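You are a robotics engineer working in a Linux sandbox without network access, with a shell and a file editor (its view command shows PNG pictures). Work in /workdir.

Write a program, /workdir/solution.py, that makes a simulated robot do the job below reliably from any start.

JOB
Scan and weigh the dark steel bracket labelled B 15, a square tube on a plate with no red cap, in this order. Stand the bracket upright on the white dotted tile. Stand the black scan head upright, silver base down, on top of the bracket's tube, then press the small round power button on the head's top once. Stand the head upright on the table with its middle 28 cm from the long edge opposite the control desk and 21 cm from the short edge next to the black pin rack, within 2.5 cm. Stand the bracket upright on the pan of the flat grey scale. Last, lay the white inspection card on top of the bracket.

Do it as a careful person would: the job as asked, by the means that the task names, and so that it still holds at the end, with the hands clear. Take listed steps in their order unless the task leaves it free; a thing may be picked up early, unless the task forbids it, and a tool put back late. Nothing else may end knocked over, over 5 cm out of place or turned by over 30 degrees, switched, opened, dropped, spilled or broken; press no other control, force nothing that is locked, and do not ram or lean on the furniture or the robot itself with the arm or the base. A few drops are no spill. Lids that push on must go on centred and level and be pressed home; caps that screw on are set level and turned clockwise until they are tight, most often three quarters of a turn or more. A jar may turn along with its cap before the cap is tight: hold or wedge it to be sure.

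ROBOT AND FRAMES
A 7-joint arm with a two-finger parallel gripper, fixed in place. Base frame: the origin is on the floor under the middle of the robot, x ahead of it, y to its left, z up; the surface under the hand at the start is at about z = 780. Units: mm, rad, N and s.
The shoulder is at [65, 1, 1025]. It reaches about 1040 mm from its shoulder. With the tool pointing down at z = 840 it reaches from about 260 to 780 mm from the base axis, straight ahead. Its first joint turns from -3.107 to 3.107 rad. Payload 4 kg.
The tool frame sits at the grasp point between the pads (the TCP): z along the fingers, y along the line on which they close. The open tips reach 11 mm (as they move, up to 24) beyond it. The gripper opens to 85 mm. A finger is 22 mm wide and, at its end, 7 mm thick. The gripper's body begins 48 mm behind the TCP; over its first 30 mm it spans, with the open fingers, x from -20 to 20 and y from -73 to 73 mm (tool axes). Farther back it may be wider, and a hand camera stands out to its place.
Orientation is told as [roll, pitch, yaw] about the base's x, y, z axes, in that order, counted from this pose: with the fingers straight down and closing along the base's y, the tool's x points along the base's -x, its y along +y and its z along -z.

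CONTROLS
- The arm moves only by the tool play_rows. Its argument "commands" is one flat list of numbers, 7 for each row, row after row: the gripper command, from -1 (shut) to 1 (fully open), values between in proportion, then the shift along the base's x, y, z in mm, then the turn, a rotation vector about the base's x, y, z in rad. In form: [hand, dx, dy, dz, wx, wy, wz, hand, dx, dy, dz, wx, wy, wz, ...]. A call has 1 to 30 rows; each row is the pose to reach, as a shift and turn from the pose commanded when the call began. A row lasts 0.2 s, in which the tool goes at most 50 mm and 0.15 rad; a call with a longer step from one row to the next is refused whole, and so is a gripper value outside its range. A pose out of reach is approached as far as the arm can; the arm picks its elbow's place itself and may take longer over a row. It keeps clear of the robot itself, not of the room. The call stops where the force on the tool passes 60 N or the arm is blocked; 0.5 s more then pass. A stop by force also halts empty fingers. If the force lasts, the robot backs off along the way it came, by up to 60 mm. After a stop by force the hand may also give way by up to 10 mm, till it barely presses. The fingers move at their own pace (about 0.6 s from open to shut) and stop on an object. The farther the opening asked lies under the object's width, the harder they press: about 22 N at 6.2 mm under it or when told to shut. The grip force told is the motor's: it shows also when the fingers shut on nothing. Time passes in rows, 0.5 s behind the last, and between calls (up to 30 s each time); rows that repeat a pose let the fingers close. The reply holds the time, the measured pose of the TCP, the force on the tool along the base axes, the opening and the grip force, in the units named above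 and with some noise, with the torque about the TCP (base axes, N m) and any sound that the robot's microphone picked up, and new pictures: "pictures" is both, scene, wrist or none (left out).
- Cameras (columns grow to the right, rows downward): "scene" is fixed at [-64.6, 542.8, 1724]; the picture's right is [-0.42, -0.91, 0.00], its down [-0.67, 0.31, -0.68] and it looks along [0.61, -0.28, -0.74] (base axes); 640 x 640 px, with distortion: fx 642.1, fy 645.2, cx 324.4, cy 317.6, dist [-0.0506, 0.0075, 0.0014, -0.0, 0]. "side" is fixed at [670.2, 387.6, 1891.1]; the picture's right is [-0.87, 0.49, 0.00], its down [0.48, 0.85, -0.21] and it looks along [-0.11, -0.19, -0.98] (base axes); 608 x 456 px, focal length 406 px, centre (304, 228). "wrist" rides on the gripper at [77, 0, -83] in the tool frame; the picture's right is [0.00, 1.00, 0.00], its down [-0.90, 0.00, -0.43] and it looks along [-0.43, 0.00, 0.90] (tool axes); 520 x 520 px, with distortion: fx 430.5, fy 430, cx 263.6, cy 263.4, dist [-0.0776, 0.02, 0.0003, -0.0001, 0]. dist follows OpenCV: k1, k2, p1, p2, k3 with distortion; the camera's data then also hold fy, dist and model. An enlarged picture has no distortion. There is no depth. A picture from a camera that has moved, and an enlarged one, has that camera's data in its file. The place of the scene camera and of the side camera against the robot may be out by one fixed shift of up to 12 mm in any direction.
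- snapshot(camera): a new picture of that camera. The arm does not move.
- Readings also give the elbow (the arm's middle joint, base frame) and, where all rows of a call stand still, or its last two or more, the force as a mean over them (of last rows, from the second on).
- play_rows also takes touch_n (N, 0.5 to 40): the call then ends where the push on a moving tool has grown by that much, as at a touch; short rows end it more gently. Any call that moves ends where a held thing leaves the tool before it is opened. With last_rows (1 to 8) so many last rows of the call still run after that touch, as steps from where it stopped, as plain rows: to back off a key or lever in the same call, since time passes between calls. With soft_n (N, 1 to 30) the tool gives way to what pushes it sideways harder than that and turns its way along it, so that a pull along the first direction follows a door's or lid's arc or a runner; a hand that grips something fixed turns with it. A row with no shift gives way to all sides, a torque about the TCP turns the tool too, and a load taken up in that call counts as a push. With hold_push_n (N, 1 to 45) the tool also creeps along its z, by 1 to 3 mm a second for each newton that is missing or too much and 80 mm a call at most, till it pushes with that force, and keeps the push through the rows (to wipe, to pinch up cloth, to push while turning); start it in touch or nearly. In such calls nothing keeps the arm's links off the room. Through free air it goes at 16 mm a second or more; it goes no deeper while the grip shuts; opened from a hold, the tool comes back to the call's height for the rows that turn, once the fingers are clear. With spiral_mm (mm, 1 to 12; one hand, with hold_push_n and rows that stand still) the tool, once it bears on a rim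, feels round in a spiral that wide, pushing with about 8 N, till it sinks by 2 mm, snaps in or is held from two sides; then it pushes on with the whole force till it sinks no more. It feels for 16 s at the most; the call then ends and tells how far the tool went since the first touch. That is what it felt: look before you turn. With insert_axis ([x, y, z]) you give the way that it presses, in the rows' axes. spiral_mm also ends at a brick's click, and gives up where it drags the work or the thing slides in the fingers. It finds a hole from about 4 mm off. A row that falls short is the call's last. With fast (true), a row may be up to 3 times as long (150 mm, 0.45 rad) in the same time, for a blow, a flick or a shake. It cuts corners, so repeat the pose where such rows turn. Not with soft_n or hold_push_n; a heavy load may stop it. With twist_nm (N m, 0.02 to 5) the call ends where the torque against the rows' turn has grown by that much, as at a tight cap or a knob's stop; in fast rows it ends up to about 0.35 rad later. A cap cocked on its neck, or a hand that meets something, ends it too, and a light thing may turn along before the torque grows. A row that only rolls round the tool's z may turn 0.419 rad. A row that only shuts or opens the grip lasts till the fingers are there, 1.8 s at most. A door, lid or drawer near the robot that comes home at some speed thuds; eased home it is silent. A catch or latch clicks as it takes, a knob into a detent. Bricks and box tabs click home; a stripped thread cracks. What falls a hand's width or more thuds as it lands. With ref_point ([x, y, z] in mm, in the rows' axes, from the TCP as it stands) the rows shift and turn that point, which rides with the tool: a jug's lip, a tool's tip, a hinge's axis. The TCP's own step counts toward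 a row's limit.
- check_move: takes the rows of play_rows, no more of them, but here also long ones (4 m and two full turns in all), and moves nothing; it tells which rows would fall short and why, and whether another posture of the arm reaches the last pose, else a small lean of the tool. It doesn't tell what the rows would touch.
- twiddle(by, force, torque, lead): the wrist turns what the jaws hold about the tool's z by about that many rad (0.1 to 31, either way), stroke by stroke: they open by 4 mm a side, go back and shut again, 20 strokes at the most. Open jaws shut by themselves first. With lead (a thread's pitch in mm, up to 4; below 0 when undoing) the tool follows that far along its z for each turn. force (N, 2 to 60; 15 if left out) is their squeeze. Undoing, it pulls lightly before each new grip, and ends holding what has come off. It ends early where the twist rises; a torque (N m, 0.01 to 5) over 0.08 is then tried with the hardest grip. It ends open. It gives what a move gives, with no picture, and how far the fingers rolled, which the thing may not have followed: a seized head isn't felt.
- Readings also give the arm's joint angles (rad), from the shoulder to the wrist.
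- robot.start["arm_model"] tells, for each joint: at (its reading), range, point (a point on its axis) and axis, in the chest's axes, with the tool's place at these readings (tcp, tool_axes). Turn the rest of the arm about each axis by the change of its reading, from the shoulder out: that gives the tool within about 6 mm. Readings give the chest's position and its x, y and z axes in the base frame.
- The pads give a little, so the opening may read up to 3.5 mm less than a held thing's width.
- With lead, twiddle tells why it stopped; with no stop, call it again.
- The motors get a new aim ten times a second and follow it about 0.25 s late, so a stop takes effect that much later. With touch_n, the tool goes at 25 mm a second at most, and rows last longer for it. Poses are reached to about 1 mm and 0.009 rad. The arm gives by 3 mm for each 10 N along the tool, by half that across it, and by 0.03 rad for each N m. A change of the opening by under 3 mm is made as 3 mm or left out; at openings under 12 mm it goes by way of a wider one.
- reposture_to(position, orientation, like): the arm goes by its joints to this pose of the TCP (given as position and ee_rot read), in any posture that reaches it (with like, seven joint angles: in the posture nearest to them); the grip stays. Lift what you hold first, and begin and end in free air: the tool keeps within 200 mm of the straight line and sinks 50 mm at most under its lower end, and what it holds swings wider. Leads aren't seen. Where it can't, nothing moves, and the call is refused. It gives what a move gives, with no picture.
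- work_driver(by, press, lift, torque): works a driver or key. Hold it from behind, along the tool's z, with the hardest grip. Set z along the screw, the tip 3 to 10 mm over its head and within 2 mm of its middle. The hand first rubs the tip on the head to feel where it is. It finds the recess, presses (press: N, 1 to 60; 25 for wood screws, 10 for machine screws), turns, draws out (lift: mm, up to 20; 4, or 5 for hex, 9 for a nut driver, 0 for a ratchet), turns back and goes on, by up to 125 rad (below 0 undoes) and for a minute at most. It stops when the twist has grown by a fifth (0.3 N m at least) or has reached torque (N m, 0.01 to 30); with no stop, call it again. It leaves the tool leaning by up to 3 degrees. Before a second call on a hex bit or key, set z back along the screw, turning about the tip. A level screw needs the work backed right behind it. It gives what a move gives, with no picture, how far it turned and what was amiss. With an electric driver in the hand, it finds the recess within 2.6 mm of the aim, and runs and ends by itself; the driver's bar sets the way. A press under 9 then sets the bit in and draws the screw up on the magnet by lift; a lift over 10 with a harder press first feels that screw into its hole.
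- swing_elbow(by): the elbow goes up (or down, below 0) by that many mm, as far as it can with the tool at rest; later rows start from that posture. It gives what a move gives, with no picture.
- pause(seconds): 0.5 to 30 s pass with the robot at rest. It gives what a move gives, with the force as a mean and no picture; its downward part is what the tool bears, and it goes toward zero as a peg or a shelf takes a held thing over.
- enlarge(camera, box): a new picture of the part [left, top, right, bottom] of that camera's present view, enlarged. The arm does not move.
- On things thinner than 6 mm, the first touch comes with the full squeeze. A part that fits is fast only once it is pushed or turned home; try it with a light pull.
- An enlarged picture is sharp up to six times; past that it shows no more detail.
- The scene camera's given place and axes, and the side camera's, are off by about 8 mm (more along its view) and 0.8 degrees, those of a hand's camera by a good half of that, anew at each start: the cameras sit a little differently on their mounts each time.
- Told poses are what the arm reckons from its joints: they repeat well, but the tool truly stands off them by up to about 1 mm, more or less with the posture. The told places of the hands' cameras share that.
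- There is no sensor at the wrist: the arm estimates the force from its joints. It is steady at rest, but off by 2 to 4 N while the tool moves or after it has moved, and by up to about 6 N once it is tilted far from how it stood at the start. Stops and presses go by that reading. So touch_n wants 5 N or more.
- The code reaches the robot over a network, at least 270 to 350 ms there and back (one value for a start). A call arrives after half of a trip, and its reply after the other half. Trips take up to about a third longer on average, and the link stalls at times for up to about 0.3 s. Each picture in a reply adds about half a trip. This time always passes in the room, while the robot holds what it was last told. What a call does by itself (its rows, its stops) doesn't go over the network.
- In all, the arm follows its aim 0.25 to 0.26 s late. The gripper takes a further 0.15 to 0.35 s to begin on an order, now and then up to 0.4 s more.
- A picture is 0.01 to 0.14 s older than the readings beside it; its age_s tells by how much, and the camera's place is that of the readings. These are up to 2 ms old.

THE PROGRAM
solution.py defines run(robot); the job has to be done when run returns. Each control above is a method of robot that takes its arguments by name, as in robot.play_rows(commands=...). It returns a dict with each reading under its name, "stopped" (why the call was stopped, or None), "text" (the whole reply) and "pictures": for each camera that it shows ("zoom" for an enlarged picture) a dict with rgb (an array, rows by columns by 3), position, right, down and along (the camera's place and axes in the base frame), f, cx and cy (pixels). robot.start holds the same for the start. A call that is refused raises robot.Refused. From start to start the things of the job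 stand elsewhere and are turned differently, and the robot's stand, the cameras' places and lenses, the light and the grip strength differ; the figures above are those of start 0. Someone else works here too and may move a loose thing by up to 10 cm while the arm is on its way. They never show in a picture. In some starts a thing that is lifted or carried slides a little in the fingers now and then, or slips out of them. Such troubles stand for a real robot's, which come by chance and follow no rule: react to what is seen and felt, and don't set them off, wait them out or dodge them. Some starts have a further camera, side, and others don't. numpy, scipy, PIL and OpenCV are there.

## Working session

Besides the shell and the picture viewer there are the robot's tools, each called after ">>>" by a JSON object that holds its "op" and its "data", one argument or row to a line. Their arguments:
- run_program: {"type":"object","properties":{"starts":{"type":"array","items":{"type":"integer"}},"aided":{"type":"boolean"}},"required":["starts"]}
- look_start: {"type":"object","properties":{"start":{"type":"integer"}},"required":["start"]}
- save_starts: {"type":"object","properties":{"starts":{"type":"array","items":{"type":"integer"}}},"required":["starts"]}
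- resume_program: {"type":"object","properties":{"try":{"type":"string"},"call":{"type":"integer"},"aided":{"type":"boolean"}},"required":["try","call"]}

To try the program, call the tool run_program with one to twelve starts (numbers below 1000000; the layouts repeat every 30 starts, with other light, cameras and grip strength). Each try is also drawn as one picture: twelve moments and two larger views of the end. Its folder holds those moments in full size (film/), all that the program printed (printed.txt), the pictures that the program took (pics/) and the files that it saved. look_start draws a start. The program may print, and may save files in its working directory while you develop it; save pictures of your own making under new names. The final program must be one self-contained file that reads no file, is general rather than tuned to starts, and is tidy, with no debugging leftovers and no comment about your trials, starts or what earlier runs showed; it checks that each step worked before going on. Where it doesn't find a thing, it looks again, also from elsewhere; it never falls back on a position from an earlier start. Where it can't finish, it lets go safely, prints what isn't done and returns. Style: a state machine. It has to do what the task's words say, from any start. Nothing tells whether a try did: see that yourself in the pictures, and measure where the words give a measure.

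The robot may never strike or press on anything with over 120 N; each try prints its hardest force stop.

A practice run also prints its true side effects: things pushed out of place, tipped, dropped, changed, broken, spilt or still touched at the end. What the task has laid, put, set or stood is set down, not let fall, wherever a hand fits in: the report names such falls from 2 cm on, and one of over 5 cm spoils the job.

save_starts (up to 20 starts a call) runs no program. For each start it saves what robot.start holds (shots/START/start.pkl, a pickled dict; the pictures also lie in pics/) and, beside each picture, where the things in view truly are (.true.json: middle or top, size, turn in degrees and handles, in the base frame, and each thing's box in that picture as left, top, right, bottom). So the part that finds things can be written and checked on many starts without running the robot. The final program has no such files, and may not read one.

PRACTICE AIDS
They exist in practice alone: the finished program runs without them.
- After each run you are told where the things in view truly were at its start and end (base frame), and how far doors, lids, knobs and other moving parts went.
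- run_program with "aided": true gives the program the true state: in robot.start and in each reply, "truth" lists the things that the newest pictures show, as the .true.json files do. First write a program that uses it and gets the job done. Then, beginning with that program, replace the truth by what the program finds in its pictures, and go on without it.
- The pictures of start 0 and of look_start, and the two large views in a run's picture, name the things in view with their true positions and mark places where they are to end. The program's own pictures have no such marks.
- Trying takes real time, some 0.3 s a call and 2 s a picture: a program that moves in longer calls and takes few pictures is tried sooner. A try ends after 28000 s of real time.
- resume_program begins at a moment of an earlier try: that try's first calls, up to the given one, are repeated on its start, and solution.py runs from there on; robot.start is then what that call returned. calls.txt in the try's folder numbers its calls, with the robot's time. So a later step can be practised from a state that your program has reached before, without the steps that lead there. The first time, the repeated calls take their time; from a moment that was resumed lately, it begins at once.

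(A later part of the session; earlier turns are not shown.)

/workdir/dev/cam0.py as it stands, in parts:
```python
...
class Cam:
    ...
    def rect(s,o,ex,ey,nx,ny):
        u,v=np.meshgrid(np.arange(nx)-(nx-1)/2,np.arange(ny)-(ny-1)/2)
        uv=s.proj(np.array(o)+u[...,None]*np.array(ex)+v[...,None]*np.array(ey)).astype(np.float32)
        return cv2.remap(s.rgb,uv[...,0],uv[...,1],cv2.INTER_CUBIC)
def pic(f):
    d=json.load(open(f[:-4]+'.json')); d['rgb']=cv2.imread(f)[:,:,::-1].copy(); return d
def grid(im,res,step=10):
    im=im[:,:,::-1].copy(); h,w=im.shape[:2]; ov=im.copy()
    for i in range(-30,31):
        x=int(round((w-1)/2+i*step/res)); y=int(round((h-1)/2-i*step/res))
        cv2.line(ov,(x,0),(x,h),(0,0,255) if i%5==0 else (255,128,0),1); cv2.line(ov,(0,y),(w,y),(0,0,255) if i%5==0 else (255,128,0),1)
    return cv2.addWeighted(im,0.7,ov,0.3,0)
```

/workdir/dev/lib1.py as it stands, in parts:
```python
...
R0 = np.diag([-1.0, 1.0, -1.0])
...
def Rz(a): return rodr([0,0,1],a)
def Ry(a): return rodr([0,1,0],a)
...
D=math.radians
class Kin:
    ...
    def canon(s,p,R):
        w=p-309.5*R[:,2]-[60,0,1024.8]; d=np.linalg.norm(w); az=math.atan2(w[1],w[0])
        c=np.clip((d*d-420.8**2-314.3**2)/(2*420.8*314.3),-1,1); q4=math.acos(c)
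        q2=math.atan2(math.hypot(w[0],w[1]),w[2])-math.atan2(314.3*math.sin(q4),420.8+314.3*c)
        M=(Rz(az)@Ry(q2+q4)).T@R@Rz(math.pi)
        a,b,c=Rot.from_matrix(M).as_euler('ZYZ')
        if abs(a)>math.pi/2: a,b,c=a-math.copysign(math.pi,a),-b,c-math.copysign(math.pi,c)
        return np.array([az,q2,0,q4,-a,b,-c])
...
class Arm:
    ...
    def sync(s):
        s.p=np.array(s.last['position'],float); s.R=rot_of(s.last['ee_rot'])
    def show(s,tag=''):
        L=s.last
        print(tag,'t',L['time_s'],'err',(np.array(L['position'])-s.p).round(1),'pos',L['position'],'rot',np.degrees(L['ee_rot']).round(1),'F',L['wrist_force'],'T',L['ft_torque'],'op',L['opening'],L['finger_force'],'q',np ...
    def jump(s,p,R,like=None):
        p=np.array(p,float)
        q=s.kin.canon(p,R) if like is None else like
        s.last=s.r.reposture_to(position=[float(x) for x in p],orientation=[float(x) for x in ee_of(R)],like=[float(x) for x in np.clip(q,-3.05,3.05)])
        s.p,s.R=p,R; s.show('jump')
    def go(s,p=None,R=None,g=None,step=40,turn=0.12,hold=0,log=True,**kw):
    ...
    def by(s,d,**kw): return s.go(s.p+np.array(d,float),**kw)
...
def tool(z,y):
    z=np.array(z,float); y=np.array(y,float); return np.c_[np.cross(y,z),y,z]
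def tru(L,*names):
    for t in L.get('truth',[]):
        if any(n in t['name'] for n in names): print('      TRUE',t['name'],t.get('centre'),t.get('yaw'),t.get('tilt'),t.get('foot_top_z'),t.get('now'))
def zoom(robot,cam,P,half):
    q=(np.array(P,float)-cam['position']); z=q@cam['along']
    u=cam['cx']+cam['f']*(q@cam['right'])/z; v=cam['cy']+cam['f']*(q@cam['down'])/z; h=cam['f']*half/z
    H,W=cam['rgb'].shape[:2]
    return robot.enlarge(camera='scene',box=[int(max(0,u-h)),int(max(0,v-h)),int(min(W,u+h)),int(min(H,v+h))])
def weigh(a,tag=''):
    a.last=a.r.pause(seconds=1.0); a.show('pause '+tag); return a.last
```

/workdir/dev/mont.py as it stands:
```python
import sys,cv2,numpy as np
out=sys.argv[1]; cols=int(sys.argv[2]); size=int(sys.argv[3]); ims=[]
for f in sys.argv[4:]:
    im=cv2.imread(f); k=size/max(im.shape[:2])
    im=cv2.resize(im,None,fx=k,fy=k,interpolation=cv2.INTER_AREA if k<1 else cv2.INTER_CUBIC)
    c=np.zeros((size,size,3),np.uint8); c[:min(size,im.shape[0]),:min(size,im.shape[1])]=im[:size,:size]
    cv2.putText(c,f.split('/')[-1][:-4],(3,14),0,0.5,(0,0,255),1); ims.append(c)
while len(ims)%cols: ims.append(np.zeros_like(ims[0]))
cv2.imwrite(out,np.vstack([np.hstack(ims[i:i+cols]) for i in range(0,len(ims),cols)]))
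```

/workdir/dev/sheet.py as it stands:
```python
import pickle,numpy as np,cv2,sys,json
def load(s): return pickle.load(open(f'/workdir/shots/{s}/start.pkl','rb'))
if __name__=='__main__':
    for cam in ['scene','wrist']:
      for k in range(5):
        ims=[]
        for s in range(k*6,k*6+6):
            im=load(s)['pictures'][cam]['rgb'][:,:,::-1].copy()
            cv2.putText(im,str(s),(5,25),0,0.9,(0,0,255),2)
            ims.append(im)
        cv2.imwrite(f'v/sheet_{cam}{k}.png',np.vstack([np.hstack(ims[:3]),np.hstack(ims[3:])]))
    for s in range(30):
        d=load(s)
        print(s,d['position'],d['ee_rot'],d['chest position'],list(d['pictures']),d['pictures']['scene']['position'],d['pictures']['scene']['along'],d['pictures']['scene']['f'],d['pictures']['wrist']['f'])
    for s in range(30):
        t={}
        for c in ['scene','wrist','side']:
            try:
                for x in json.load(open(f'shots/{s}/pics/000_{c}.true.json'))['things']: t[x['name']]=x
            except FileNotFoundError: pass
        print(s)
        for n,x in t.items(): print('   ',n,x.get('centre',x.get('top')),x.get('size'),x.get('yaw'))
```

>>> {"op": "run_program", "data": {
  "starts": [0],
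  "aided": true
}}

```text
start 0: the program ran to its end; ended at 31 s after 14 calls; force stops 0; side effects: none; picture: runs/006_start0/film.png
truly, at the start (base frame, mm): welded bracket middle [359.0, 51.0, 815.0], turned -12.0 degrees; calibration tile middle [392.0, 429.0, 788.0], turned -178.0 degrees; black scan head middle [656.0, 34.0, 868.0], turned -90.0 degrees; scan head power button middle [675.0, -14.0, 923.0], slid to -0.0 (shut 0.0, open 2.0); welding table top top [665.0, 390.0, 780.0], turned 180.0 degrees; parts scale pan top [700.0, 356.0, 798.0], turned 180.0 degrees; index card middle [591.0, 601.0, 781.0], turned 147.0 degrees; pack catch lever middle [656.0, 45.0, 964.0], turned to 0.0 degrees (shut 0.0, open 90.0); battery pack middle [656.0, 72.0, 939.0], turned -90.0 degrees
truly, at the end (base frame, mm): welded bracket middle [359.0, 51.0, 815.0], turned -12.0 degrees; calibration tile middle [392.0, 429.0, 788.0], turned -178.0 degrees; black scan head middle [656.0, 34.0, 868.0], turned -90.0 degrees; scan head power button middle [675.0, -14.0, 923.0], slid to -0.0 (shut 0.0, open 2.0); welding table top top [665.0, 390.0, 780.0], turned 180.0 degrees; parts scale pan top [700.0, 356.0, 798.0], turned 180.0 degrees; index card middle [543.0, 596.0, 781.0], turned 154.0 degrees; ink pad middle [535.0, 860.0, 788.0], turned 180.0 degrees; parts scale tare button middle [645.0, 460.0, 799.0], slid to -0.0 (shut 0.0, open 2.0); marker pen middle [730.0, 694.0, 789.0], turned 180.0 degrees
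truly, parts that move: scan head power button slides from 0 (shut) to 2 (open) mm: -0 at the start, -0 to -0 on the way, -0 at the end; pack catch lever turns from 0 (shut) to 90 (open) degrees: 0 at the start, 0 to 0 on the way, 0 at the end; parts scale tare button slides from 0 (shut) to 2 (open) mm: -0 at the start, -0 to -0 on the way, -0 at the end; hatch down button slides from 0 (shut) to 4 (open) mm: -0 at the start, -0 to -0 on the way, -0 at the end; reset button slides from 0 (shut) to 4 (open) mm: -0 at the start, -0 to -0 on the way, -0 at the end; hatch up button slides from 0 (shut) to 4 (open) mm: -0 at the start, -0 to -0 on the way, -0 at the end; emergency stop button slides from 0 (shut) to 8 (open) mm: 0 at the start, 0 to 0 on the way, 0 at the end; extraction switch turns from 0 (shut) to 90 (open) degrees: 0 at the start, 0 to 0 on the way, 0 at the end
0.84  1.16 -0.    0.68  0.    0.92  0.  ] stop None
   TEXT ['mean force: [0.83, 1.05, -0.37]'] ['mean force', "joints allow a turn about the tool's z of"]
pause  t 12.2 err [ 0.  -0.4 -0.1] pos [592.8, 602.6, 824.1] rot [   0.    22.  -131.3] F [-1.2, 0.8, 0.4] T [-0.27, -0.19, 0.0] op 47.2 0.1 q [ 0.84  1.16 -0.    0.68  0.    0.92  0.  ] stop None
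 t 15.0 err [ 0.1  0.5 11.1] pos [592.9, 603.5, 805.3] rot [   0.3   22.4 -131.2] F [0.6, -0.9, 0.7] T [0.19, -0.14, -0.02] op 47.2 0.1 q [ 0.85  1.17 -0.    0.71  0.01  0.87  0.  ] stop stopped in row 10: the force on the tool changed by as much as was asked; the commanded pose now lies on the row's line, as far along as the tool got
   TEXT ["stopped in row 10: the force on the tool changed by as much as was asked; the commanded pose now lies on the row's line, as far along as the tool got"] ["joints allow a turn about the tool's z of", 'stopped in row 10']
pause  t 16.8 err [-0.1  0.   0.1] pos [592.8, 603.5, 805.4] rot [  -0.1   21.8 -131.4] F [1.3, -1.0, 1.7] T [0.22, 0.04, -0.01] op 47.2 0.3 q [ 0.84  1.18 -0.    0.68  0.    0.89  0.  ] stop None
      TRUE index card [632.0, 568.0, 781.0] 148.0 0 [780.0, 782.0] None
dz 1.1356503810891354
 t 19.6 err [-1.  -0.4  1. ] pos [480.8, 631.6, 805.3] rot [  -0.2   22.  -131.5] F [2.2, 0.7, 2.7] T [0.01, -0.2, 0.34] op 47.5 0.6 q [ 1.02  1.05  0.04  1.    0.03  0.72 -0.18] stop None
pause  t 21.4 err [-1.3 -0.5  1. ] pos [480.5, 631.5, 805.3] rot [  -0.2   21.9 -131.5] F [2.0, 0.3, 2.5] T [0.02, -0.19, 0.32] op 47.5 0.8 q [ 1.02  1.04  0.04  1.    0.03  0.72 -0.18] stop None
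      TRUE index card [546.0, 590.0, 781.0] 150.0 0 [780.0, 782.0] None
 t 25.3 err [ 4.5  1.  -1.1] pos [340.7, 667.3, 802.1] rot [  0.1   9.4 -58.9] F [4.9, -3.4, 7.2] T [0.2, -0.07, 0.03] op 47.2 1.6 q [ 1.02  1.21 -0.34  0.62  0.19  1.24  0.92] stop None
pause  t 27.1 err [ 4.5  1.  -1.1] pos [340.7, 667.3, 802.1] rot [  0.1   9.4 -58.9] F [4.8, -3.5, 7.4] T [0.21, -0.1, 0.04] op 47.2 0.6 q [ 1.02  1.21 -0.34  0.62  0.19  1.24  0.92] stop None
      TRUE index card [543.0, 596.0, 781.0] 154.0 0 [780.0, 782.0] None
 t 28.5 err [ 0.3  0.6 -9.9] pos [336.5, 666.9, 833.3] rot [ -0.6   9.5 -58.7] F [-0.1, 0.8, -1.6] T [-0.18, -0.15, 0.2] op 46.4 0.0 q [ 1.03  1.18 -0.35  0.57  0.18  1.32  0.93] stop None
pause  t 30.6 err [1.3 0.6 2.4] pos [337.8, 667.5, 835.7] rot [ -0.4   9.6 -58.7] F [-0.8, 0.6, 0.3] T [-0.17, -0.28, 0.17] op 46.4 0.1 q [ 1.03  1.18 -0.35  0.57  0.18  1.32  0.93] stop None
```

```bash
cd /workdir; cat >> dev/lib1.py <<'E'
def get(L,name):
    for t in L.get('truth',[]):
        if t['name']==name: return t
def press_pose(xy,yaw,lean,tip=20):
    R=Rz(yaw+math.pi)@Ry(lean)@R0
    low=R@np.array([-11 if lean>0 else 0,0,tip])
    return np.array([xy[0],xy[1],781.5])-low,R
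E
sed -i "s/if extra: print('   TEXT'.*/extra=[e for e in extra if not e.startswith('mean force') and not e.startswith('stopped in')]\n            if extra: print('   TEXT',extra)/; s/'stop',L\['stopped'\])/'stop',(L['stopped'] or '')[:60],L.get('mean force',''))/" dev/lib1.py
cat dev/lib1.py > solution.py; cat >> solution.py <<'E'
def run(robot):
    a=Arm(robot); sc=robot.start['pictures']['scene']
    T={t['name']:t for t in robot.start['truth']}
    C=np.array(T['index card']['centre']); cy=D(T['index card']['yaw'])
    az=math.atan2(C[1],C[0]-60)
    p,R=press_pose(C,az,D(22)); print(p,R)
    a.jump(p+[-50,-50,150],R)
    L=a.go(p+[0,0,60],g=0.1,hold=2,pictures='wrist')
    t=get(L,'index card'); C=np.array(t['centre']); cy=D(t['yaw']); print(t)
    p,R=press_pose(C,az,D(22))
    a.go(p+[0,0,12],hold=2)
    a.by([0,0,-30],step=3,touch_n=6); weigh(a)
    tru(zoom(robot,sc,a.p,120),'card')
    dz=a.p[2]-p[2]; print('dz',dz)
    dyaw=D(40)+math.pi-cy; dyaw=(dyaw+math.pi/2)%math.pi-math.pi/2
    p,R=press_pose([480,630],az,D(22))
    a.go(p+[0,0,dz-1.5],R,step=15); weigh(a)
    tru(zoom(robot,sc,a.p,120),'card')
    p,R=press_pose([340,660],az+dyaw,D(10))
    a.go(p+[0,0,dz-1],R,step=15,hold_push_n=8); weigh(a)
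    tru(zoom(robot,sc,a.p,120),'card')
    a.by([0,0,40],pictures='both'); weigh(a)
E
```

```text
(no output)
```

>>> {"op": "run_program", "data": {
  "starts": [0],
  "aided": true
}}

```text
start 0: the program ran to its end; ended at 29 s after 14 calls; force stops 0; side effects: none; picture: runs/007_start0/film.png
truly, at the start (base frame, mm): welded bracket middle [359.0, 51.0, 815.0], turned -12.0 degrees; calibration tile middle [392.0, 429.0, 788.0], turned -178.0 degrees; black scan head middle [656.0, 34.0, 868.0], turned -90.0 degrees; scan head power button middle [675.0, -14.0, 923.0], slid to -0.0 (shut 0.0, open 2.0); welding table top top [665.0, 390.0, 780.0], turned 180.0 degrees; parts scale pan top [700.0, 356.0, 798.0], turned 180.0 degrees; index card middle [591.0, 601.0, 781.0], turned 147.0 degrees; pack catch lever middle [656.0, 45.0, 964.0], turned to 0.0 degrees (shut 0.0, open 90.0); battery pack middle [656.0, 72.0, 939.0], turned -90.0 degrees
truly, at the end (base frame, mm): welded bracket middle [359.0, 51.0, 815.0], turned -12.0 degrees; calibration tile middle [392.0, 429.0, 788.0], turned -178.0 degrees; black scan head middle [656.0, 34.0, 868.0], turned -90.0 degrees; scan head power button middle [675.0, -14.0, 923.0], slid to -0.0 (shut 0.0, open 2.0); welding table top top [665.0, 390.0, 780.0], turned 180.0 degrees; parts scale pan top [700.0, 356.0, 798.0], turned 180.0 degrees; index card middle [390.0, 689.0, 781.0], turned 167.0 degrees; ink pad middle [535.0, 860.0, 788.0], turned 180.0 degrees; parts scale tare button middle [645.0, 460.0, 799.0], slid to -0.0 (shut 0.0, open 2.0); marker pen middle [730.0, 694.0, 789.0], turned 180.0 degrees
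truly, parts that move: scan head power button slides from 0 (shut) to 2 (open) mm: -0 at the start, -0 to -0 on the way, -0 at the end; pack catch lever turns from 0 (shut) to 90 (open) degrees: 0 at the start, 0 to 0 on the way, 0 at the end; parts scale tare button slides from 0 (shut) to 2 (open) mm: -0 at the start, -0 to -0 on the way, -0 at the end; hatch down button slides from 0 (shut) to 4 (open) mm: -0 at the start, -0 to -0 on the way, -0 at the end; reset button slides from 0 (shut) to 4 (open) mm: -0 at the start, -0 to -0 on the way, -0 at the end; hatch up button slides from 0 (shut) to 4 (open) mm: -0 at the start, -0 to -0 on the way, -0 at the end; emergency stop button slides from 0 (shut) to 8 (open) mm: 0 at the start, 0 to 0 on the way, 0 at the end; extraction switch turns from 0 (shut) to 90 (open) degrees: 0 at the start, 0 to 0 on the way, 0 at the end
op 85.3 0.0 q [ 0.85  0.83 -0.01  0.95  0.01  0.97 -0.  ] stop  
 t 10.1 err [ 0.3  0.1 -0.1] pos [593.1, 603.1, 864.1] rot [   0.    22.  -131.3] F [0.5, 0.5, -0.2] T [-0.02, 0.22, 0.1] op 47.2 0.0 q [ 0.84  1.12 -0.    0.62  0.    1.01  0.  ] stop  [0.87, 1.15, -0.99]
{'name': 'index card', 'centre': [591.0, 601.0, 781.0], 'size': [127.0, 76.0, 2.0], 'yaw': 147.0, 'tilt': 0, 'foot_top_z': [780.0, 782.0]}
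 t 11.8 err [-0.1  0.1 -0.4] pos [592.7, 603.1, 815.8] rot [   0.    22.  -131.3] F [0.3, 0.7, -1.0] T [-0.28, -0.01, 0.16] op 47.2 0.0 q [ 0.84  1.17 -0.    0.69  0.    0.9   0.  ] stop  [0.21, 1.03, -0.89]
 t 14.0 err [ 0.6  0.2 19.1] pos [593.4, 603.2, 805.3] rot [   0.    22.  -131.3] F [-0.7, 1.0, 1.4] T [-0.28, -0.04, 0.14] op 47.2 0.1 q [ 0.84  1.18 -0.    0.69  0.    0.89  0.  ] stop stopped in row 7: the force on the tool changed by as much a 
pause  t 15.8 err [ 0.1 -0.2  0.1] pos [593.5, 603.0, 805.4] rot [   0.    22.  -131.3] F [-0.8, 0.7, 1.1] T [-0.3, -0.03, 0.12] op 47.2 0.0 q [ 0.84  1.18 -0.    0.69  0.    0.89  0.  ] stop  [-0.81, 0.7, 1.2]
      TRUE index card [592.0, 601.0, 781.0] 147.0 0 [780.0, 782.0] None
dz 1.1356503810891354
 t 18.6 err [-0.3 -0.4  1.4] pos [481.5, 631.6, 805.2] rot [   0.2   22.1 -131.3] F [1.1, -1.5, 2.4] T [0.13, -0.16, 0.31] op 47.5 0.7 q [ 1.03  1.04  0.05  1.    0.03  0.72 -0.18] stop  
pause  t 20.3 err [-0.6 -0.2  1.4] pos [481.2, 631.8, 805.2] rot [   0.2   22.1 -131.2] F [1.0, -1.4, 2.6] T [0.11, -0.14, 0.31] op 47.5 0.7 q [ 1.03  1.05  0.05  1.    0.03  0.72 -0.18] stop  [1.03, -1.5, 2.61]
      TRUE index card [521.0, 620.0, 781.0] 146.0 0 [780.0, 782.0] None
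 t 23.8 err [2.  2.3 0.4] pos [338.2, 668.6, 803.6] rot [  0.7   9.9 -58.6] F [2.6, -3.1, 6.3] T [0.07, 0.02, 0.04] op 48.1 0.9 q [ 1.02  1.2  -0.35  0.65  0.2   1.22  0.92] stop  
pause  t 25.5 err [2.1 2.8 0.3] pos [338.3, 669.1, 803.5] rot [  0.5  10.  -58.6] F [2.7, -2.6, 6.4] T [0.09, 0.06, 0.07] op 48.1 1.6 q [ 1.02  1.2  -0.35  0.64  0.2   1.22  0.92] stop  [2.67, -2.68, 6.43]
      TRUE index card [392.0, 691.0, 781.0] 167.0 0 [780.0, 782.0] None
 t 26.9 err [-0.3  1.  -8. ] pos [335.9, 667.3, 835.2] rot [ -0.3   9.9 -58.6] F [-1.4, -0.1, -3.0] T [0.01, 0.0, 0.14] op 47.2 0.1 q [ 1.03  1.18 -0.35  0.59  0.19  1.31  0.92] stop  
pause  t 29.0 err [1.1 1.  2. ] pos [337.0, 668.3, 837.2] rot [ -0.1  10.  -58.6] F [-0.4, -0.4, -0.2] T [0.06, -0.09, -0.05] op 47.2 0.0 q [ 1.03  1.18 -0.35  0.59  0.19  1.31  0.93] stop  [-0.33, -0.36, -0.14]
```

```bash
cd /workdir; d=$(ls -d runs/* | tail -1); cut -c1-250 $d/printed.txt | head -12;  python3 dev/mont.py v/a.png 3 450 $(ls $d/pics/*.png | tail -n +4)
```

```text
[592.792 603.029 804.164] [[ 0.614  0.749  0.248]
 [ 0.695 -0.662  0.281]
 [ 0.375  0.    -0.927]]
jump t 8.3 err [0.6 0.3 0.2] pos [543.4, 553.3, 954.4] rot [   0.    22.  -131.4] F [-1.5, 1.3, -0.5] T [-0.34, -0.37, -0.04] op 85.3 0.0 q [ 0.85  0.83 -0.01  0.95  0.01  0.97 -0.  ] stop  
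 t 10.1 err [ 0.3  0.1 -0.1] pos [593.1, 603.1, 864.1] rot [   0.    22.  -131.3] F [0.5, 0.5, -0.2] T [-0.02, 0.22, 0.1] op 47.2 0.0 q [ 0.84  1.12 -0.    0.62  0.    1.01  0.  ] stop  [0.87, 1.15, -0.99]
{'name': 'index card', 'centre': [591.0, 601.0, 781.0], 'size': [127.0, 76.0, 2.0], 'yaw': 147.0, 'tilt': 0, 'foot_top_z': [780.0, 782.0]}
 t 11.8 err [-0.1  0.1 -0.4] pos [592.7, 603.1, 815.8] rot [   0.    22.  -131.3] F [0.3, 0.7, -1.0] T [-0.28, -0.01, 0.16] op 47.2 0.0 q [ 0.84  1.17 -0.    0.69  0.    0.9   0.  ] stop  [0.21, 1.03, -0.89]
 t 14.0 err [ 0.6  0.2 19.1] pos [593.4, 603.2, 805.3] rot [   0.    22.  -131.3] F [-0.7, 1.0, 1.4] T [-0.28, -0.04, 0.14] op 47.2 0.1 q [ 0.84  1.18 -0.    0.69  0.    0.89  0.  ] stop stopped in row 7: the force on the tool changed by as much a 
pause  t 15.8 err [ 0.1 -0.2  0.1] pos [593.5, 603.0, 805.4] rot [   0.    22.  -131.3] F [-0.8, 0.7, 1.1] T [-0.3, -0.03, 0.12] op 47.2 0.0 q [ 0.84  1.18 -0.    0.69  0.    0.89  0.  ] stop  [-0.81, 0.7, 1.2]
      TRUE index card [592.0, 601.0, 781.0] 147.0 0 [780.0, 782.0] None
dz 1.1356503810891354
 t 18.6 err [-0.3 -0.4  1.4] pos [481.5, 631.6, 805.2] rot [   0.2   22.1 -131.3] F [1.1, -1.5, 2.4] T [0.13, -0.16, 0.31] op 47.5 0.7 q [ 1.03  1.04  0.05  1.    0.03  0.72 -0.18] stop  
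```

View /workdir/v/a.png

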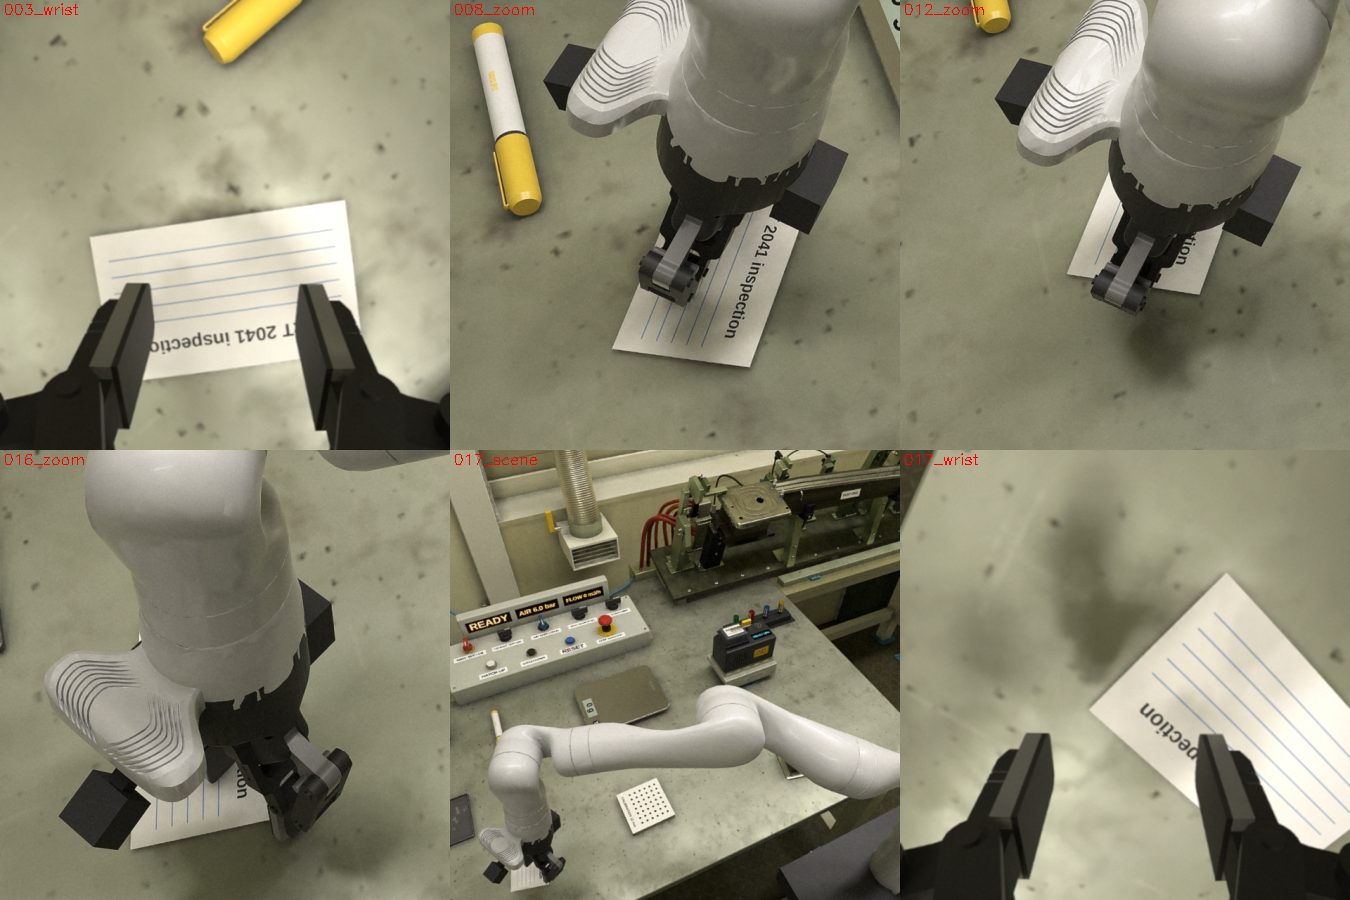

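```bash
cd /workdir; cat dev/lib1.py > solution.py; cat >> solution.py <<'E'
def run(robot):
    a=Arm(robot); sc=robot.start['pictures']['scene']
    T={t['name']:t for t in robot.start['truth']}
    C=np.array(T['index card']['centre']); cy=D(T['index card']['yaw'])
    az=math.atan2(C[1],C[0]-60)
    p,R=press_pose(C,az,D(22)); print(p,R)
    a.jump(p+[-50,-50,150],R)
    L=a.go(p+[0,0,60],g=0.1,hold=2,pictures='wrist')
    t=get(L,'index card'); C=np.array(t['centre']); cy=D(t['yaw']); print(t)
    p,R=press_pose(C,az,D(22))
    a.go(p+[0,0,12],hold=2)
    a.by([0,0,-30],step=3,touch_n=6)
    dz=a.p[2]-p[2]; print('dz',dz)
    a.go(hold=3,hold_push_n=8); weigh(a); a.sync()
    tru(zoom(robot,sc,a.p,120),'card')
    dyaw=D(30)+math.pi-cy; dyaw=(dyaw+math.pi/2)%math.pi-math.pi/2
    p,R=press_pose([480,630],az,D(22))
    a.go([p[0],p[1],a.p[2]],R,step=10,hold_push_n=8); weigh(a)
    tru(zoom(robot,sc,a.p,120),'card')
    p,R=press_pose([340,660],az+dyaw,D(22))
    a.go([p[0],p[1],a.p[2]],R,step=10,turn=0.08,hold_push_n=8); weigh(a)
    tru(zoom(robot,sc,a.p,120),'card')
    L=a.by([0,0,60],step=20,hold=2,pictures='wrist'); a.sync()
    t=get(L,'index card'); C=np.array(t['centre']); cy=D(t['yaw']); print(t)
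    ax=Rz(cy)[:,0]; ax*=np.sign(ax[0])
    p,R=press_pose(C+ax*30,math.atan2(ax[1],ax[0]),D(5))
    a.go(p+[0,0,40],R,hold=2)
    a.go(p+[0,0,12],R,hold=2)
    a.by([0,0,-30],step=3,touch_n=6)
    a.go(hold=3,hold_push_n=8)
    a.by([220+14-C[0],0,0],step=8,hold_push_n=8); weigh(a)
    L=a.by([0,0,100],step=20,hold=2,pictures='wrist'); a.sync()
    t=get(L,'index card'); C=np.array(t['centre']); cy=D(t['yaw']); print(t)
    ax=Rz(cy)[:,0]; ax*=np.sign(ax[0])
    zt=Rz(D(45))[:,0]
    R=tool(zt,[0,0,1]); p=C-ax*50-zt*14
    print('R',R,a.kin.canon(p,R))
    a.jump(p-zt*60+[0,0,150],R)
    a.go(p-zt*60,g=-0.3,hold=2,pictures='both')
    L=a.go(p,step=5,touch_n=6,pictures='wrist')
    tru(zoom(robot,sc,a.p,120),'card')
    a.go(g=-1,hold=4,pictures='wrist'); weigh(a)
    tru(zoom(robot,sc,a.p,120),'card')
    a.by([0,0,30],step=10,hold=2,pictures='wrist')
    tru(zoom(robot,sc,a.p,120),'card')
E
```

```text
(no output)
```

>>> {"op": "run_program", "data": {
  "starts": [0],
  "aided": true
}}

```text
start 0: the program crashed; ended at 50 s after 22 calls; force stops 0; side effects: none; picture: runs/008_start0/film.png
truly, at the start (base frame, mm): welded bracket middle [359.0, 51.0, 815.0], turned -12.0 degrees; calibration tile middle [392.0, 429.0, 788.0], turned -178.0 degrees; black scan head middle [656.0, 34.0, 868.0], turned -90.0 degrees; scan head power button middle [675.0, -14.0, 923.0], slid to -0.0 (shut 0.0, open 2.0); welding table top top [665.0, 390.0, 780.0], turned 180.0 degrees; parts scale pan top [700.0, 356.0, 798.0], turned 180.0 degrees; index card middle [591.0, 601.0, 781.0], turned 147.0 degrees; pack catch lever middle [656.0, 45.0, 964.0], turned to 0.0 degrees (shut 0.0, open 90.0); battery pack middle [656.0, 72.0, 939.0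], turned -90.0 degrees
truly, at the end (base frame, mm): welded bracket middle [359.0, 51.0, 815.0], turned -12.0 degrees; calibration tile middle [392.0, 429.0, 788.0], turned -178.0 degrees; black scan head middle [656.0, 34.0, 868.0], turned -90.0 degrees; scan head power button middle [675.0, -14.0, 923.0], slid to -0.0 (shut 0.0, open 2.0); welding table top top [665.0, 390.0, 780.0], turned 180.0 degrees; parts scale pan top [700.0, 356.0, 798.0], turned 180.0 degrees; index card middle [236.0, 674.0, 781.0], turned -165.0 degrees; ink pad middle [535.0, 860.0, 788.0], turned 180.0 degrees; parts scale tare button middle [645.0, 460.0, 799.0], slid to -0.0 (shut 0.0, open 2.0)
truly, parts that move: scan head power button slides from 0 (shut) to 2 (open) mm: -0 at the start, -0 to -0 on the way, -0 at the end; pack catch lever turns from 0 (shut) to 90 (open) degrees: 0 at the start, 0 to 0 on the way, 0 at the end; parts scale tare button slides from 0 (shut) to 2 (open) mm: -0 at the start, -0 to -0 on the way, -0 at the end; hatch down button slides from 0 (shut) to 4 (open) mm: -0 at the start, -0 to -0 on the way, -0 at the end; reset button slides from 0 (shut) to 4 (open) mm: -0 at the start, -0 to -0 on the way, -0 at the end; hatch up button slides from 0 (shut) to 4 (open) mm: -0 at the start, -0 to -0 on the way, -0 at the end; emergency stop button slides from 0 (shut) to 8 (open) mm: 0 at the start, 0 to 0 on the way, 0 at the end; extraction switch turns from 0 (shut) to 90 (open) degrees: 0 at the start, 0 to 0 on the way, 0 at the end
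98.2, 677.0, 836.6] rot [  -1.5    6.5 -156.4] F [1.1, 0.4, -1.4] T [-0.21, -0.02, 0.09] op 46.4 0.1 q [ 1.13  1.38  0.03  0.06  0.02  1.6  -0.71] stop  
   TEXT ['out of reach, approached as far as the arm can: row 1 (row 1: joint 4 at its end (1 is at the shoulder); short by 8.0 mm and 0.052 rad)']
 t 39.3 err [-0.3  0.4  0.7] pos [397.9, 677.4, 807.3] rot [  -1.5    6.5 -156.4] F [-0.8, 0.3, 1.2] T [-0.2, -0.26, 0.05] op 46.4 0.1 q [ 1.13  1.35  0.03  0.23  0.03  1.46 -0.72] stop  
 t 40.9 err [ 0.1  1.3 -2.2] pos [398.3, 678.3, 804.4] rot [  -1.5    6.7 -156.4] F [-0.3, 0.4, 5.2] T [-0.34, -0.24, 0.12] op 46.4 0.7 q [ 1.13  1.36  0.03  0.22  0.03  1.46 -0.72] stop  [-0.62, 0.3, 4.18]
 t 45.1 err [ 4.4  2.8 -3.4] pos [269.6, 679.8, 803.2] rot [  -1.7    7.  -156.5] F [5.4, -0.4, 8.7] T [0.08, 0.3, 0.09] op 47.5 1.3 q [ 1.32  1.13  0.04  0.75  0.04  1.17 -0.9 ] stop  
pause  t 46.9 err [ 4.   2.7 -3.4] pos [269.2, 679.7, 803.2] rot [  -1.7    6.9 -156.5] F [5.1, -0.8, 9.4] T [0.09, 0.33, 0.09] op 47.5 1.6 q [ 1.32  1.13  0.04  0.74  0.04  1.17 -0.9 ] stop  [5.07, -0.65, 9.23]
 t 49.0 err [  0.9   1.1 -10.9] pos [266.1, 678.1, 895.7] rot [  -1.5    6.6 -156.4] F [0.9, 1.3, -1.1] T [-0.08, -0.2, 0.29] op 46.4 0.2 q [ 1.32  1.06  0.04  0.6   0.04  1.39 -0.89] stop  [0.77, 0.79, -0.43]
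{'name': 'index card', 'centre': [236.0, 674.0, 781.0], 'size': [127.0, 76.0, 2.0], 'yaw': -165.0, 'tilt': 0, 'foot_top_z': [780.0, 782.0]}
R [[-0.707  0.     0.707]
 [ 0.707  0.     0.707]
 [ 0.     1.     0.   ]] [ 1.8    1.406  0.     1.644 -1.017 -1.522  1.649]
Traceback (most recent call last):
  File "solution.py", line 138, in run
    a.jump(p-zt*60+[0,0,150],R)
    ~~~~~~^^^^^^^^^^^^^^^^^^^^^
  File "solution.py", line 58, in jump
    s.last=s.r.reposture_to(position=[float(x) for x in p],orientation=[float(x) for x in ee_of(R)],like=[float(x) for x in np.clip(q,-3.05,3.05)])
           ~~~~~~~~~~~~~~~~^^^^^^^^^^^^^^^^^^^^^^^^^^^^^^^^^^^^^^^^^^^^^^^^^^^^^^^^^^^^^^^^^^^^^^^^^^^^^^^^^^^^^^^^^^^^^^^^^^^^^^^^^^^^^^^^^^^^^^^^
Refused: it found no way there; nothing moved
```

```bash
cd /workdir; d=$(ls -d runs/* | tail -1); cut -c1-230 $d/printed.txt | head -34;  python3 dev/mont.py v/a.png 5 380 $(ls $d/pics/*.png | tail -n +5)
```

```text
[592.792 603.029 804.164] [[ 0.614  0.749  0.248]
 [ 0.695 -0.662  0.281]
 [ 0.375  0.    -0.927]]
jump t 8.3 err [0.6 0.3 0.2] pos [543.4, 553.3, 954.4] rot [   0.    22.  -131.4] F [-1.5, 1.3, -0.5] T [-0.34, -0.37, -0.04] op 85.3 0.0 q [ 0.85  0.83 -0.01  0.95  0.01  0.97 -0.  ] stop  
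 t 10.1 err [ 0.3  0.1 -0.1] pos [593.1, 603.1, 864.1] rot [   0.    22.  -131.3] F [0.5, 0.5, -0.2] T [-0.02, 0.22, 0.1] op 47.2 0.0 q [ 0.84  1.12 -0.    0.62  0.    1.01  0.  ] stop  [0.87, 1.15, -0.99]
{'name': 'index card', 'centre': [591.0, 601.0, 781.0], 'size': [127.0, 76.0, 2.0], 'yaw': 147.0, 'tilt': 0, 'foot_top_z': [780.0, 782.0]}
 t 11.8 err [-0.1  0.1 -0.4] pos [592.7, 603.1, 815.8] rot [   0.    22.  -131.3] F [0.3, 0.7, -1.0] T [-0.28, -0.01, 0.16] op 47.2 0.0 q [ 0.84  1.17 -0.    0.69  0.    0.9   0.  ] stop  [0.21, 1.03, -0.89]
 t 14.0 err [ 0.6  0.2 19.1] pos [593.4, 603.2, 805.3] rot [   0.    22.  -131.3] F [-0.7, 1.0, 1.4] T [-0.28, -0.04, 0.14] op 47.2 0.1 q [ 0.84  1.18 -0.    0.69  0.    0.89  0.  ] stop stopped in row 7: the force on the tool cha
dz 1.1356503810891354
 t 15.6 err [ 1.6  1.6 -0.3] pos [595.0, 604.8, 805.0] rot [   0.    22.2 -131.3] F [-1.9, -1.2, 7.4] T [-0.14, -0.08, 0.0] op 47.5 0.9 q [ 0.84  1.18 -0.    0.68  0.    0.89  0.  ] stop  [-1.78, -0.8, 5.39]
pause  t 17.3 err [ 1.8  1.8 -0.3] pos [595.2, 605.0, 805.0] rot [   0.    22.3 -131.3] F [-1.7, -1.1, 7.4] T [-0.11, -0.09, 0.02] op 47.5 0.8 q [ 0.84  1.18 -0.    0.68  0.    0.89  0.  ] stop  [-1.68, -1.15, 7.35]
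      TRUE index card [594.0, 603.0, 781.0] 147.0 0 [780.0, 782.0] None
 t 20.9 err [ 7.9  3.8 -0.4] pos [489.7, 635.8, 804.6] rot [   0.5   22.9 -131.6] F [6.5, 0.4, 12.1] T [-0.55, -0.04, 0.15] op 48.3 3.3 q [ 1.03  1.06  0.06  0.97  0.03  0.72 -0.18] stop  
pause  t 22.7 err [-0.6  0.4  0. ] pos [489.1, 636.2, 804.6] rot [   0.5   22.9 -131.5] F [5.6, 0.5, 12.4] T [-0.55, -0.07, 0.13] op 48.1 3.7 q [ 1.03  1.06  0.06  0.97  0.03  0.72 -0.18] stop  [5.96, 0.39, 12.4]
      TRUE index card [499.0, 628.0, 781.0] 146.0 0 [780.0, 782.0] None
 t 27.4 err [-0.  -2.7  1. ] pos [339.0, 659.8, 805.6] rot [  0.2  20.9 -69.6] F [-0.4, -0.2, 0.0] T [-0.03, 0.02, 0.12] op 46.4 0.1 q [ 0.87  1.08 -0.45  1.01  0.16  0.86  0.79] stop stopped in row 16: the held thing left the too
pause  t 29.1 err [0.3 0.  0. ] pos [339.3, 659.8, 805.6] rot [  0.1  20.9 -69.6] F [-0.2, -0.6, -0.3] T [0.01, -0.01, 0.13] op 46.4 0.3 q [ 0.87  1.08 -0.45  1.    0.16  0.86  0.79] stop  [-0.14, -0.52, -0.09]
      TRUE index card [367.0, 671.0, 781.0] -164.0 0 [780.0, 782.0] None
 t 31.4 err [ 0.3 -0.5 -0.7] pos [339.3, 659.3, 864.9] rot [  0.2  20.9 -69.6] F [0.3, 0.7, -1.4] T [0.04, 0.06, 0.13] op 46.4 0.1 q [ 0.87  1.01 -0.46  0.96  0.15  0.97  0.78] stop  [0.36, 0.57, -1.64]
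{'name': 'index card', 'centre': [367.0, 671.0, 781.0], 'size': [127.0, 76.0, 2.0], 'yaw': -164.0, 'tilt': 0, 'foot_top_z': [780.0, 782.0]}
 t 35.2 err [-8.7 -3.8  2.1] pos [396.0, 678.0, 844.5] rot [  -1.5    6.6 -154.1] F [0.6, -0.7, -0.4] T [0.11, -0.09, 0.03] op 46.4 0.0 q [ 1.13  1.38  0.03  0.04  0.02  1.62 -0.67] stop  
   TEXT ['out of reach, approached as far as the arm can: row 13 (row 13: joint 4 at its end (1 is at the shoulder); short by 4.0 mm and 0.052 rad)']
 t 36.5 err [-6.5 -4.8 22.2] pos [398.2, 677.0, 836.6] rot [  -1.5    6.5 -156.4] F [1.1, 0.4, -1.4] T [-0.21, -0.02, 0.09] op 46.4 0.1 q [ 1.13  1.38  0.03  0.06  0.02  1.6  -0.71] stop  
   TEXT ['out of reach, approached as far as the arm can: row 1 (row 1: joint 4 at its end (1 is at the shoulder); short by 8.0 mm and 0.052 rad)']
 t 39.3 err [-0.3  0.4  0.7] pos [397.9, 677.4, 807.3] rot [  -1.5    6.5 -156.4] F [-0.8, 0.3, 1.2] T [-0.2, -0.26, 0.05] op 46.4 0.1 q [ 1.13  1.35  0.03  0.23  0.03  1.46 -0.72] stop  
 t 40.9 err [ 0.1  1.3 -2.2] pos [398.3, 678.3, 804.4] rot [  -1.5    6.7 -156.4] F [-0.3, 0.4, 5.2] T [-0.34, -0.24, 0.12] op 46.4 0.7 q [ 1.13  1.36  0.03  0.22  0.03  1.46 -0.72] stop  [-0.62, 0.3, 4.18]
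 t 45.1 err [ 4.4  2.8 -3.4] pos [269.6, 679.8, 803.2] rot [  -1.7    7.  -156.5] F [5.4, -0.4, 8.7] T [0.08, 0.3, 0.09] op 47.5 1.3 q [ 1.32  1.13  0.04  0.75  0.04  1.17 -0.9 ] stop  
pause  t 46.9 err [ 4.   2.7 -3.4] pos [269.2, 679.7, 803.2] rot [  -1.7    6.9 -156.5] F [5.1, -0.8, 9.4] T [0.09, 0.33, 0.09] op 47.5 1.6 q [ 1.32  1.13  0.04  0.74  0.04  1.17 -0.9 ] stop  [5.07, -0.65, 9.23]
 t 49.0 err [  0.9   1.1 -10.9] pos [266.1, 678.1, 895.7] rot [  -1.5    6.6 -156.4] F [0.9, 1.3, -1.1] T [-0.08, -0.2, 0.29] op 46.4 0.2 q [ 1.32  1.06  0.04  0.6   0.04  1.39 -0.89] stop  [0.77, 0.79, -0.43]
{'name': 'index card', 'centre': [236.0, 674.0, 781.0], 'size': [127.0, 76.0, 2.0], 'yaw': -165.0, 'tilt': 0, 'foot_top_z': [780.0, 782.0]}
R [[-0.707  0.     0.707]
 [ 0.707  0.     0.707]
 [ 0.     1.     0.   ]] [ 1.8    1.406  0.     1.644 -1.017 -1.522  1.649]
Traceback (most recent call last):
```

View /workdir/v/a.png

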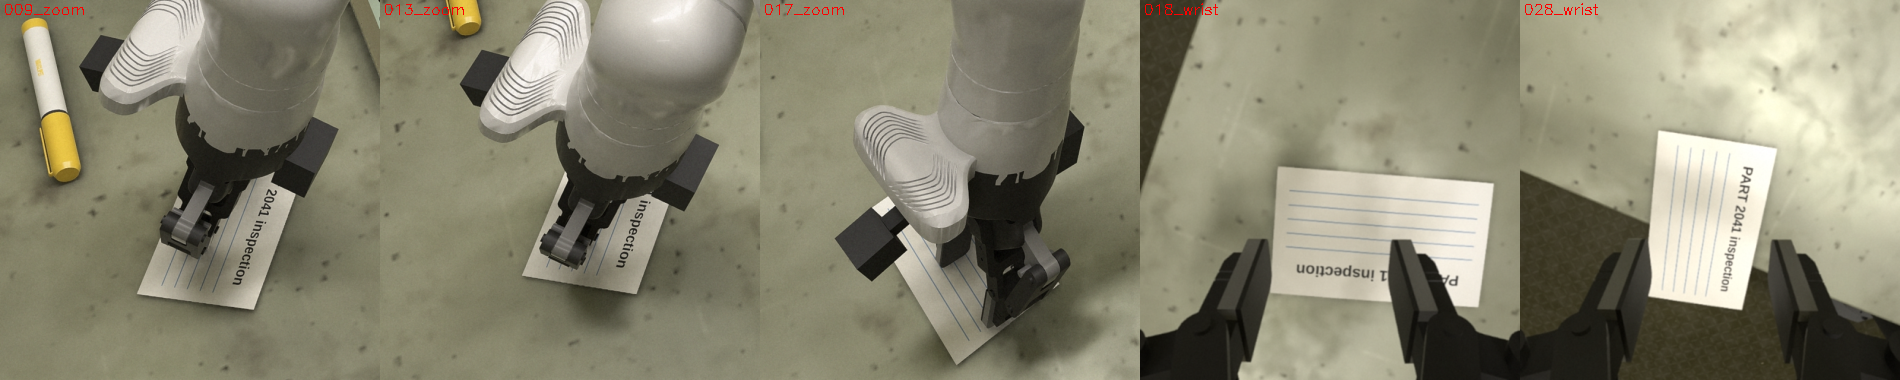

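```bash
cd /workdir; ls runs/006_start0/pics runs/006_start0/film | tr '\n' ' '; python3 dev/mont.py v/a.png 3 400 runs/006_start0/pics/003_wrist.png  $(ls runs/006_start0/film/*.png | sed -n '4p;6p')
```

```text
runs/006_start0/film: 00_0s.png 01_8s.png 02_8s.png 03_15s.png 04_15s.png 05_21s.png 06_21s.png 07_27s.png 08_27s.png 09_28s.png 10_28s.png 11_31s.png  runs/006_start0/pics: 000_scene.json 000_scene.png 000_side.json 000_side.png 000_wrist.json 000_wrist.png 003_wrist.json 003_wrist.png 008_zoom.json 008_zoom.png 012_zoom.json 012_zoom.png 016_zoom.json 016_zoom.png 017_scene.json 017_scene.png 017_wrist.json 017_wrist.png 
```

View /workdir/runs/006_start0/film.png

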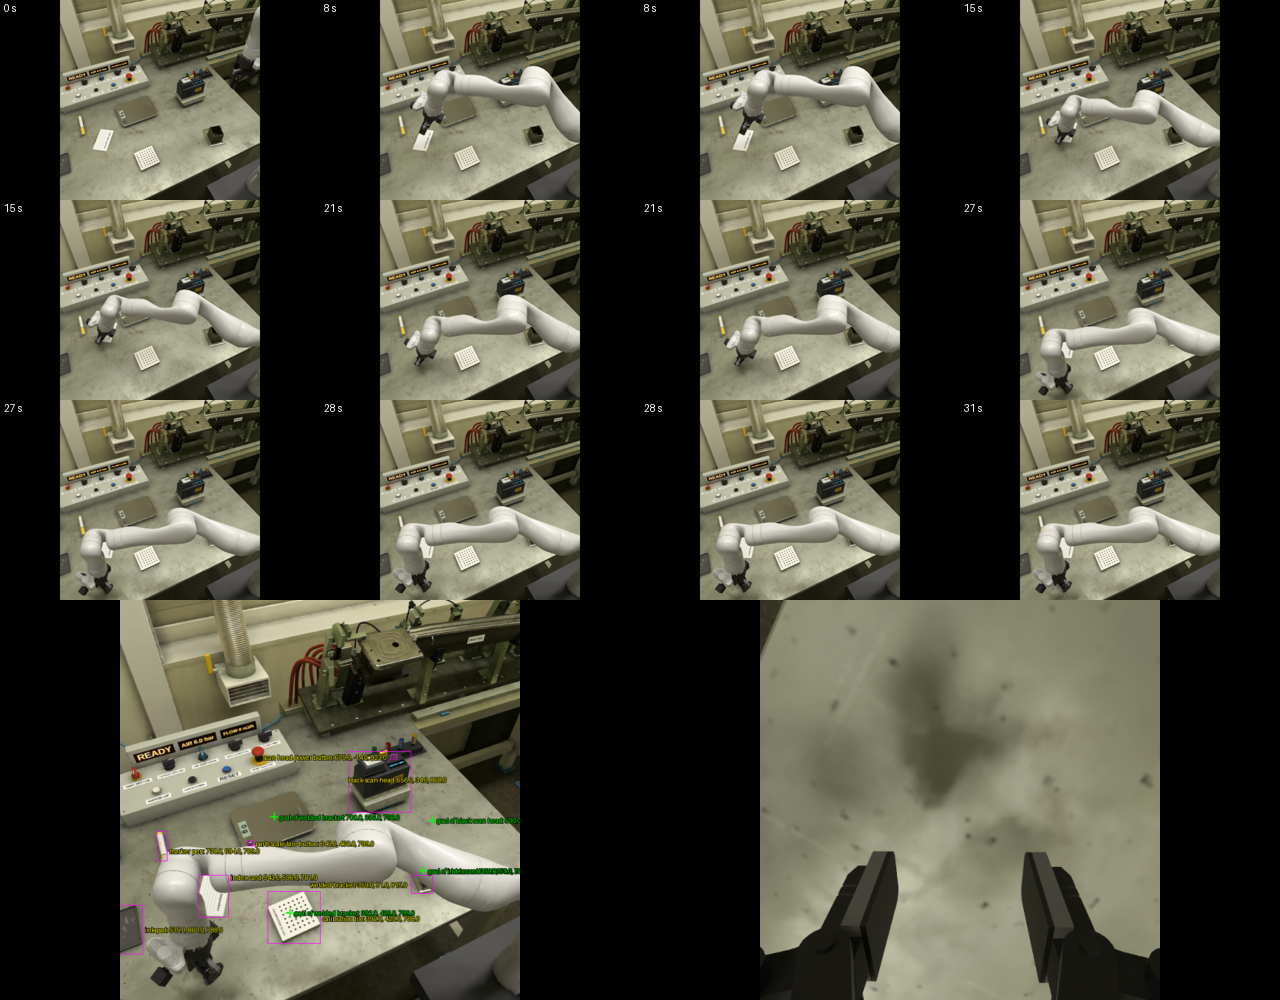

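```bash
cd /workdir/dev; cat > t5.py <<'E'
from cam0 import *
from sheet import load
ims=[]
for s,cam,C in ((7,'side',(700,309)),(8,'side',(750,397)),(20,'wrist',(698,280))):
    c=Cam(load(s)['pictures'][cam]); R=Rz(D(180)); r=0.5
    ims.append(grid(c.rect([*C,798],R[:,0]*r,-R[:,1]*r,421,521),r))
c=Cam(pic('../runs/003_start0/pics/003_zoom.png')); R=Rz(D(147)); r=0.33
ims.append(grid(c.rect([591,601,781],R[:,0]*r,-R[:,1]*r,521,521),r))
top=np.hstack(ims)
ims=[]
for s,cam,C in ((2,'side',(220,-340)),(4,'side',(170,-290)),(1,'side',(220,-490))):
    c=Cam(load(s)['pictures'][cam]); r=2.5
    ims.append(grid(c.rect([C[0]+375,C[1]+625,780],[0,-r,0],[-r,0,0],594,401),r,125))
bot=np.hstack(ims)
cv2.imwrite('../v/a.png',np.vstack([top[:,:1782],bot]))
E
python3 t5.py
```

```text
(no output)
```

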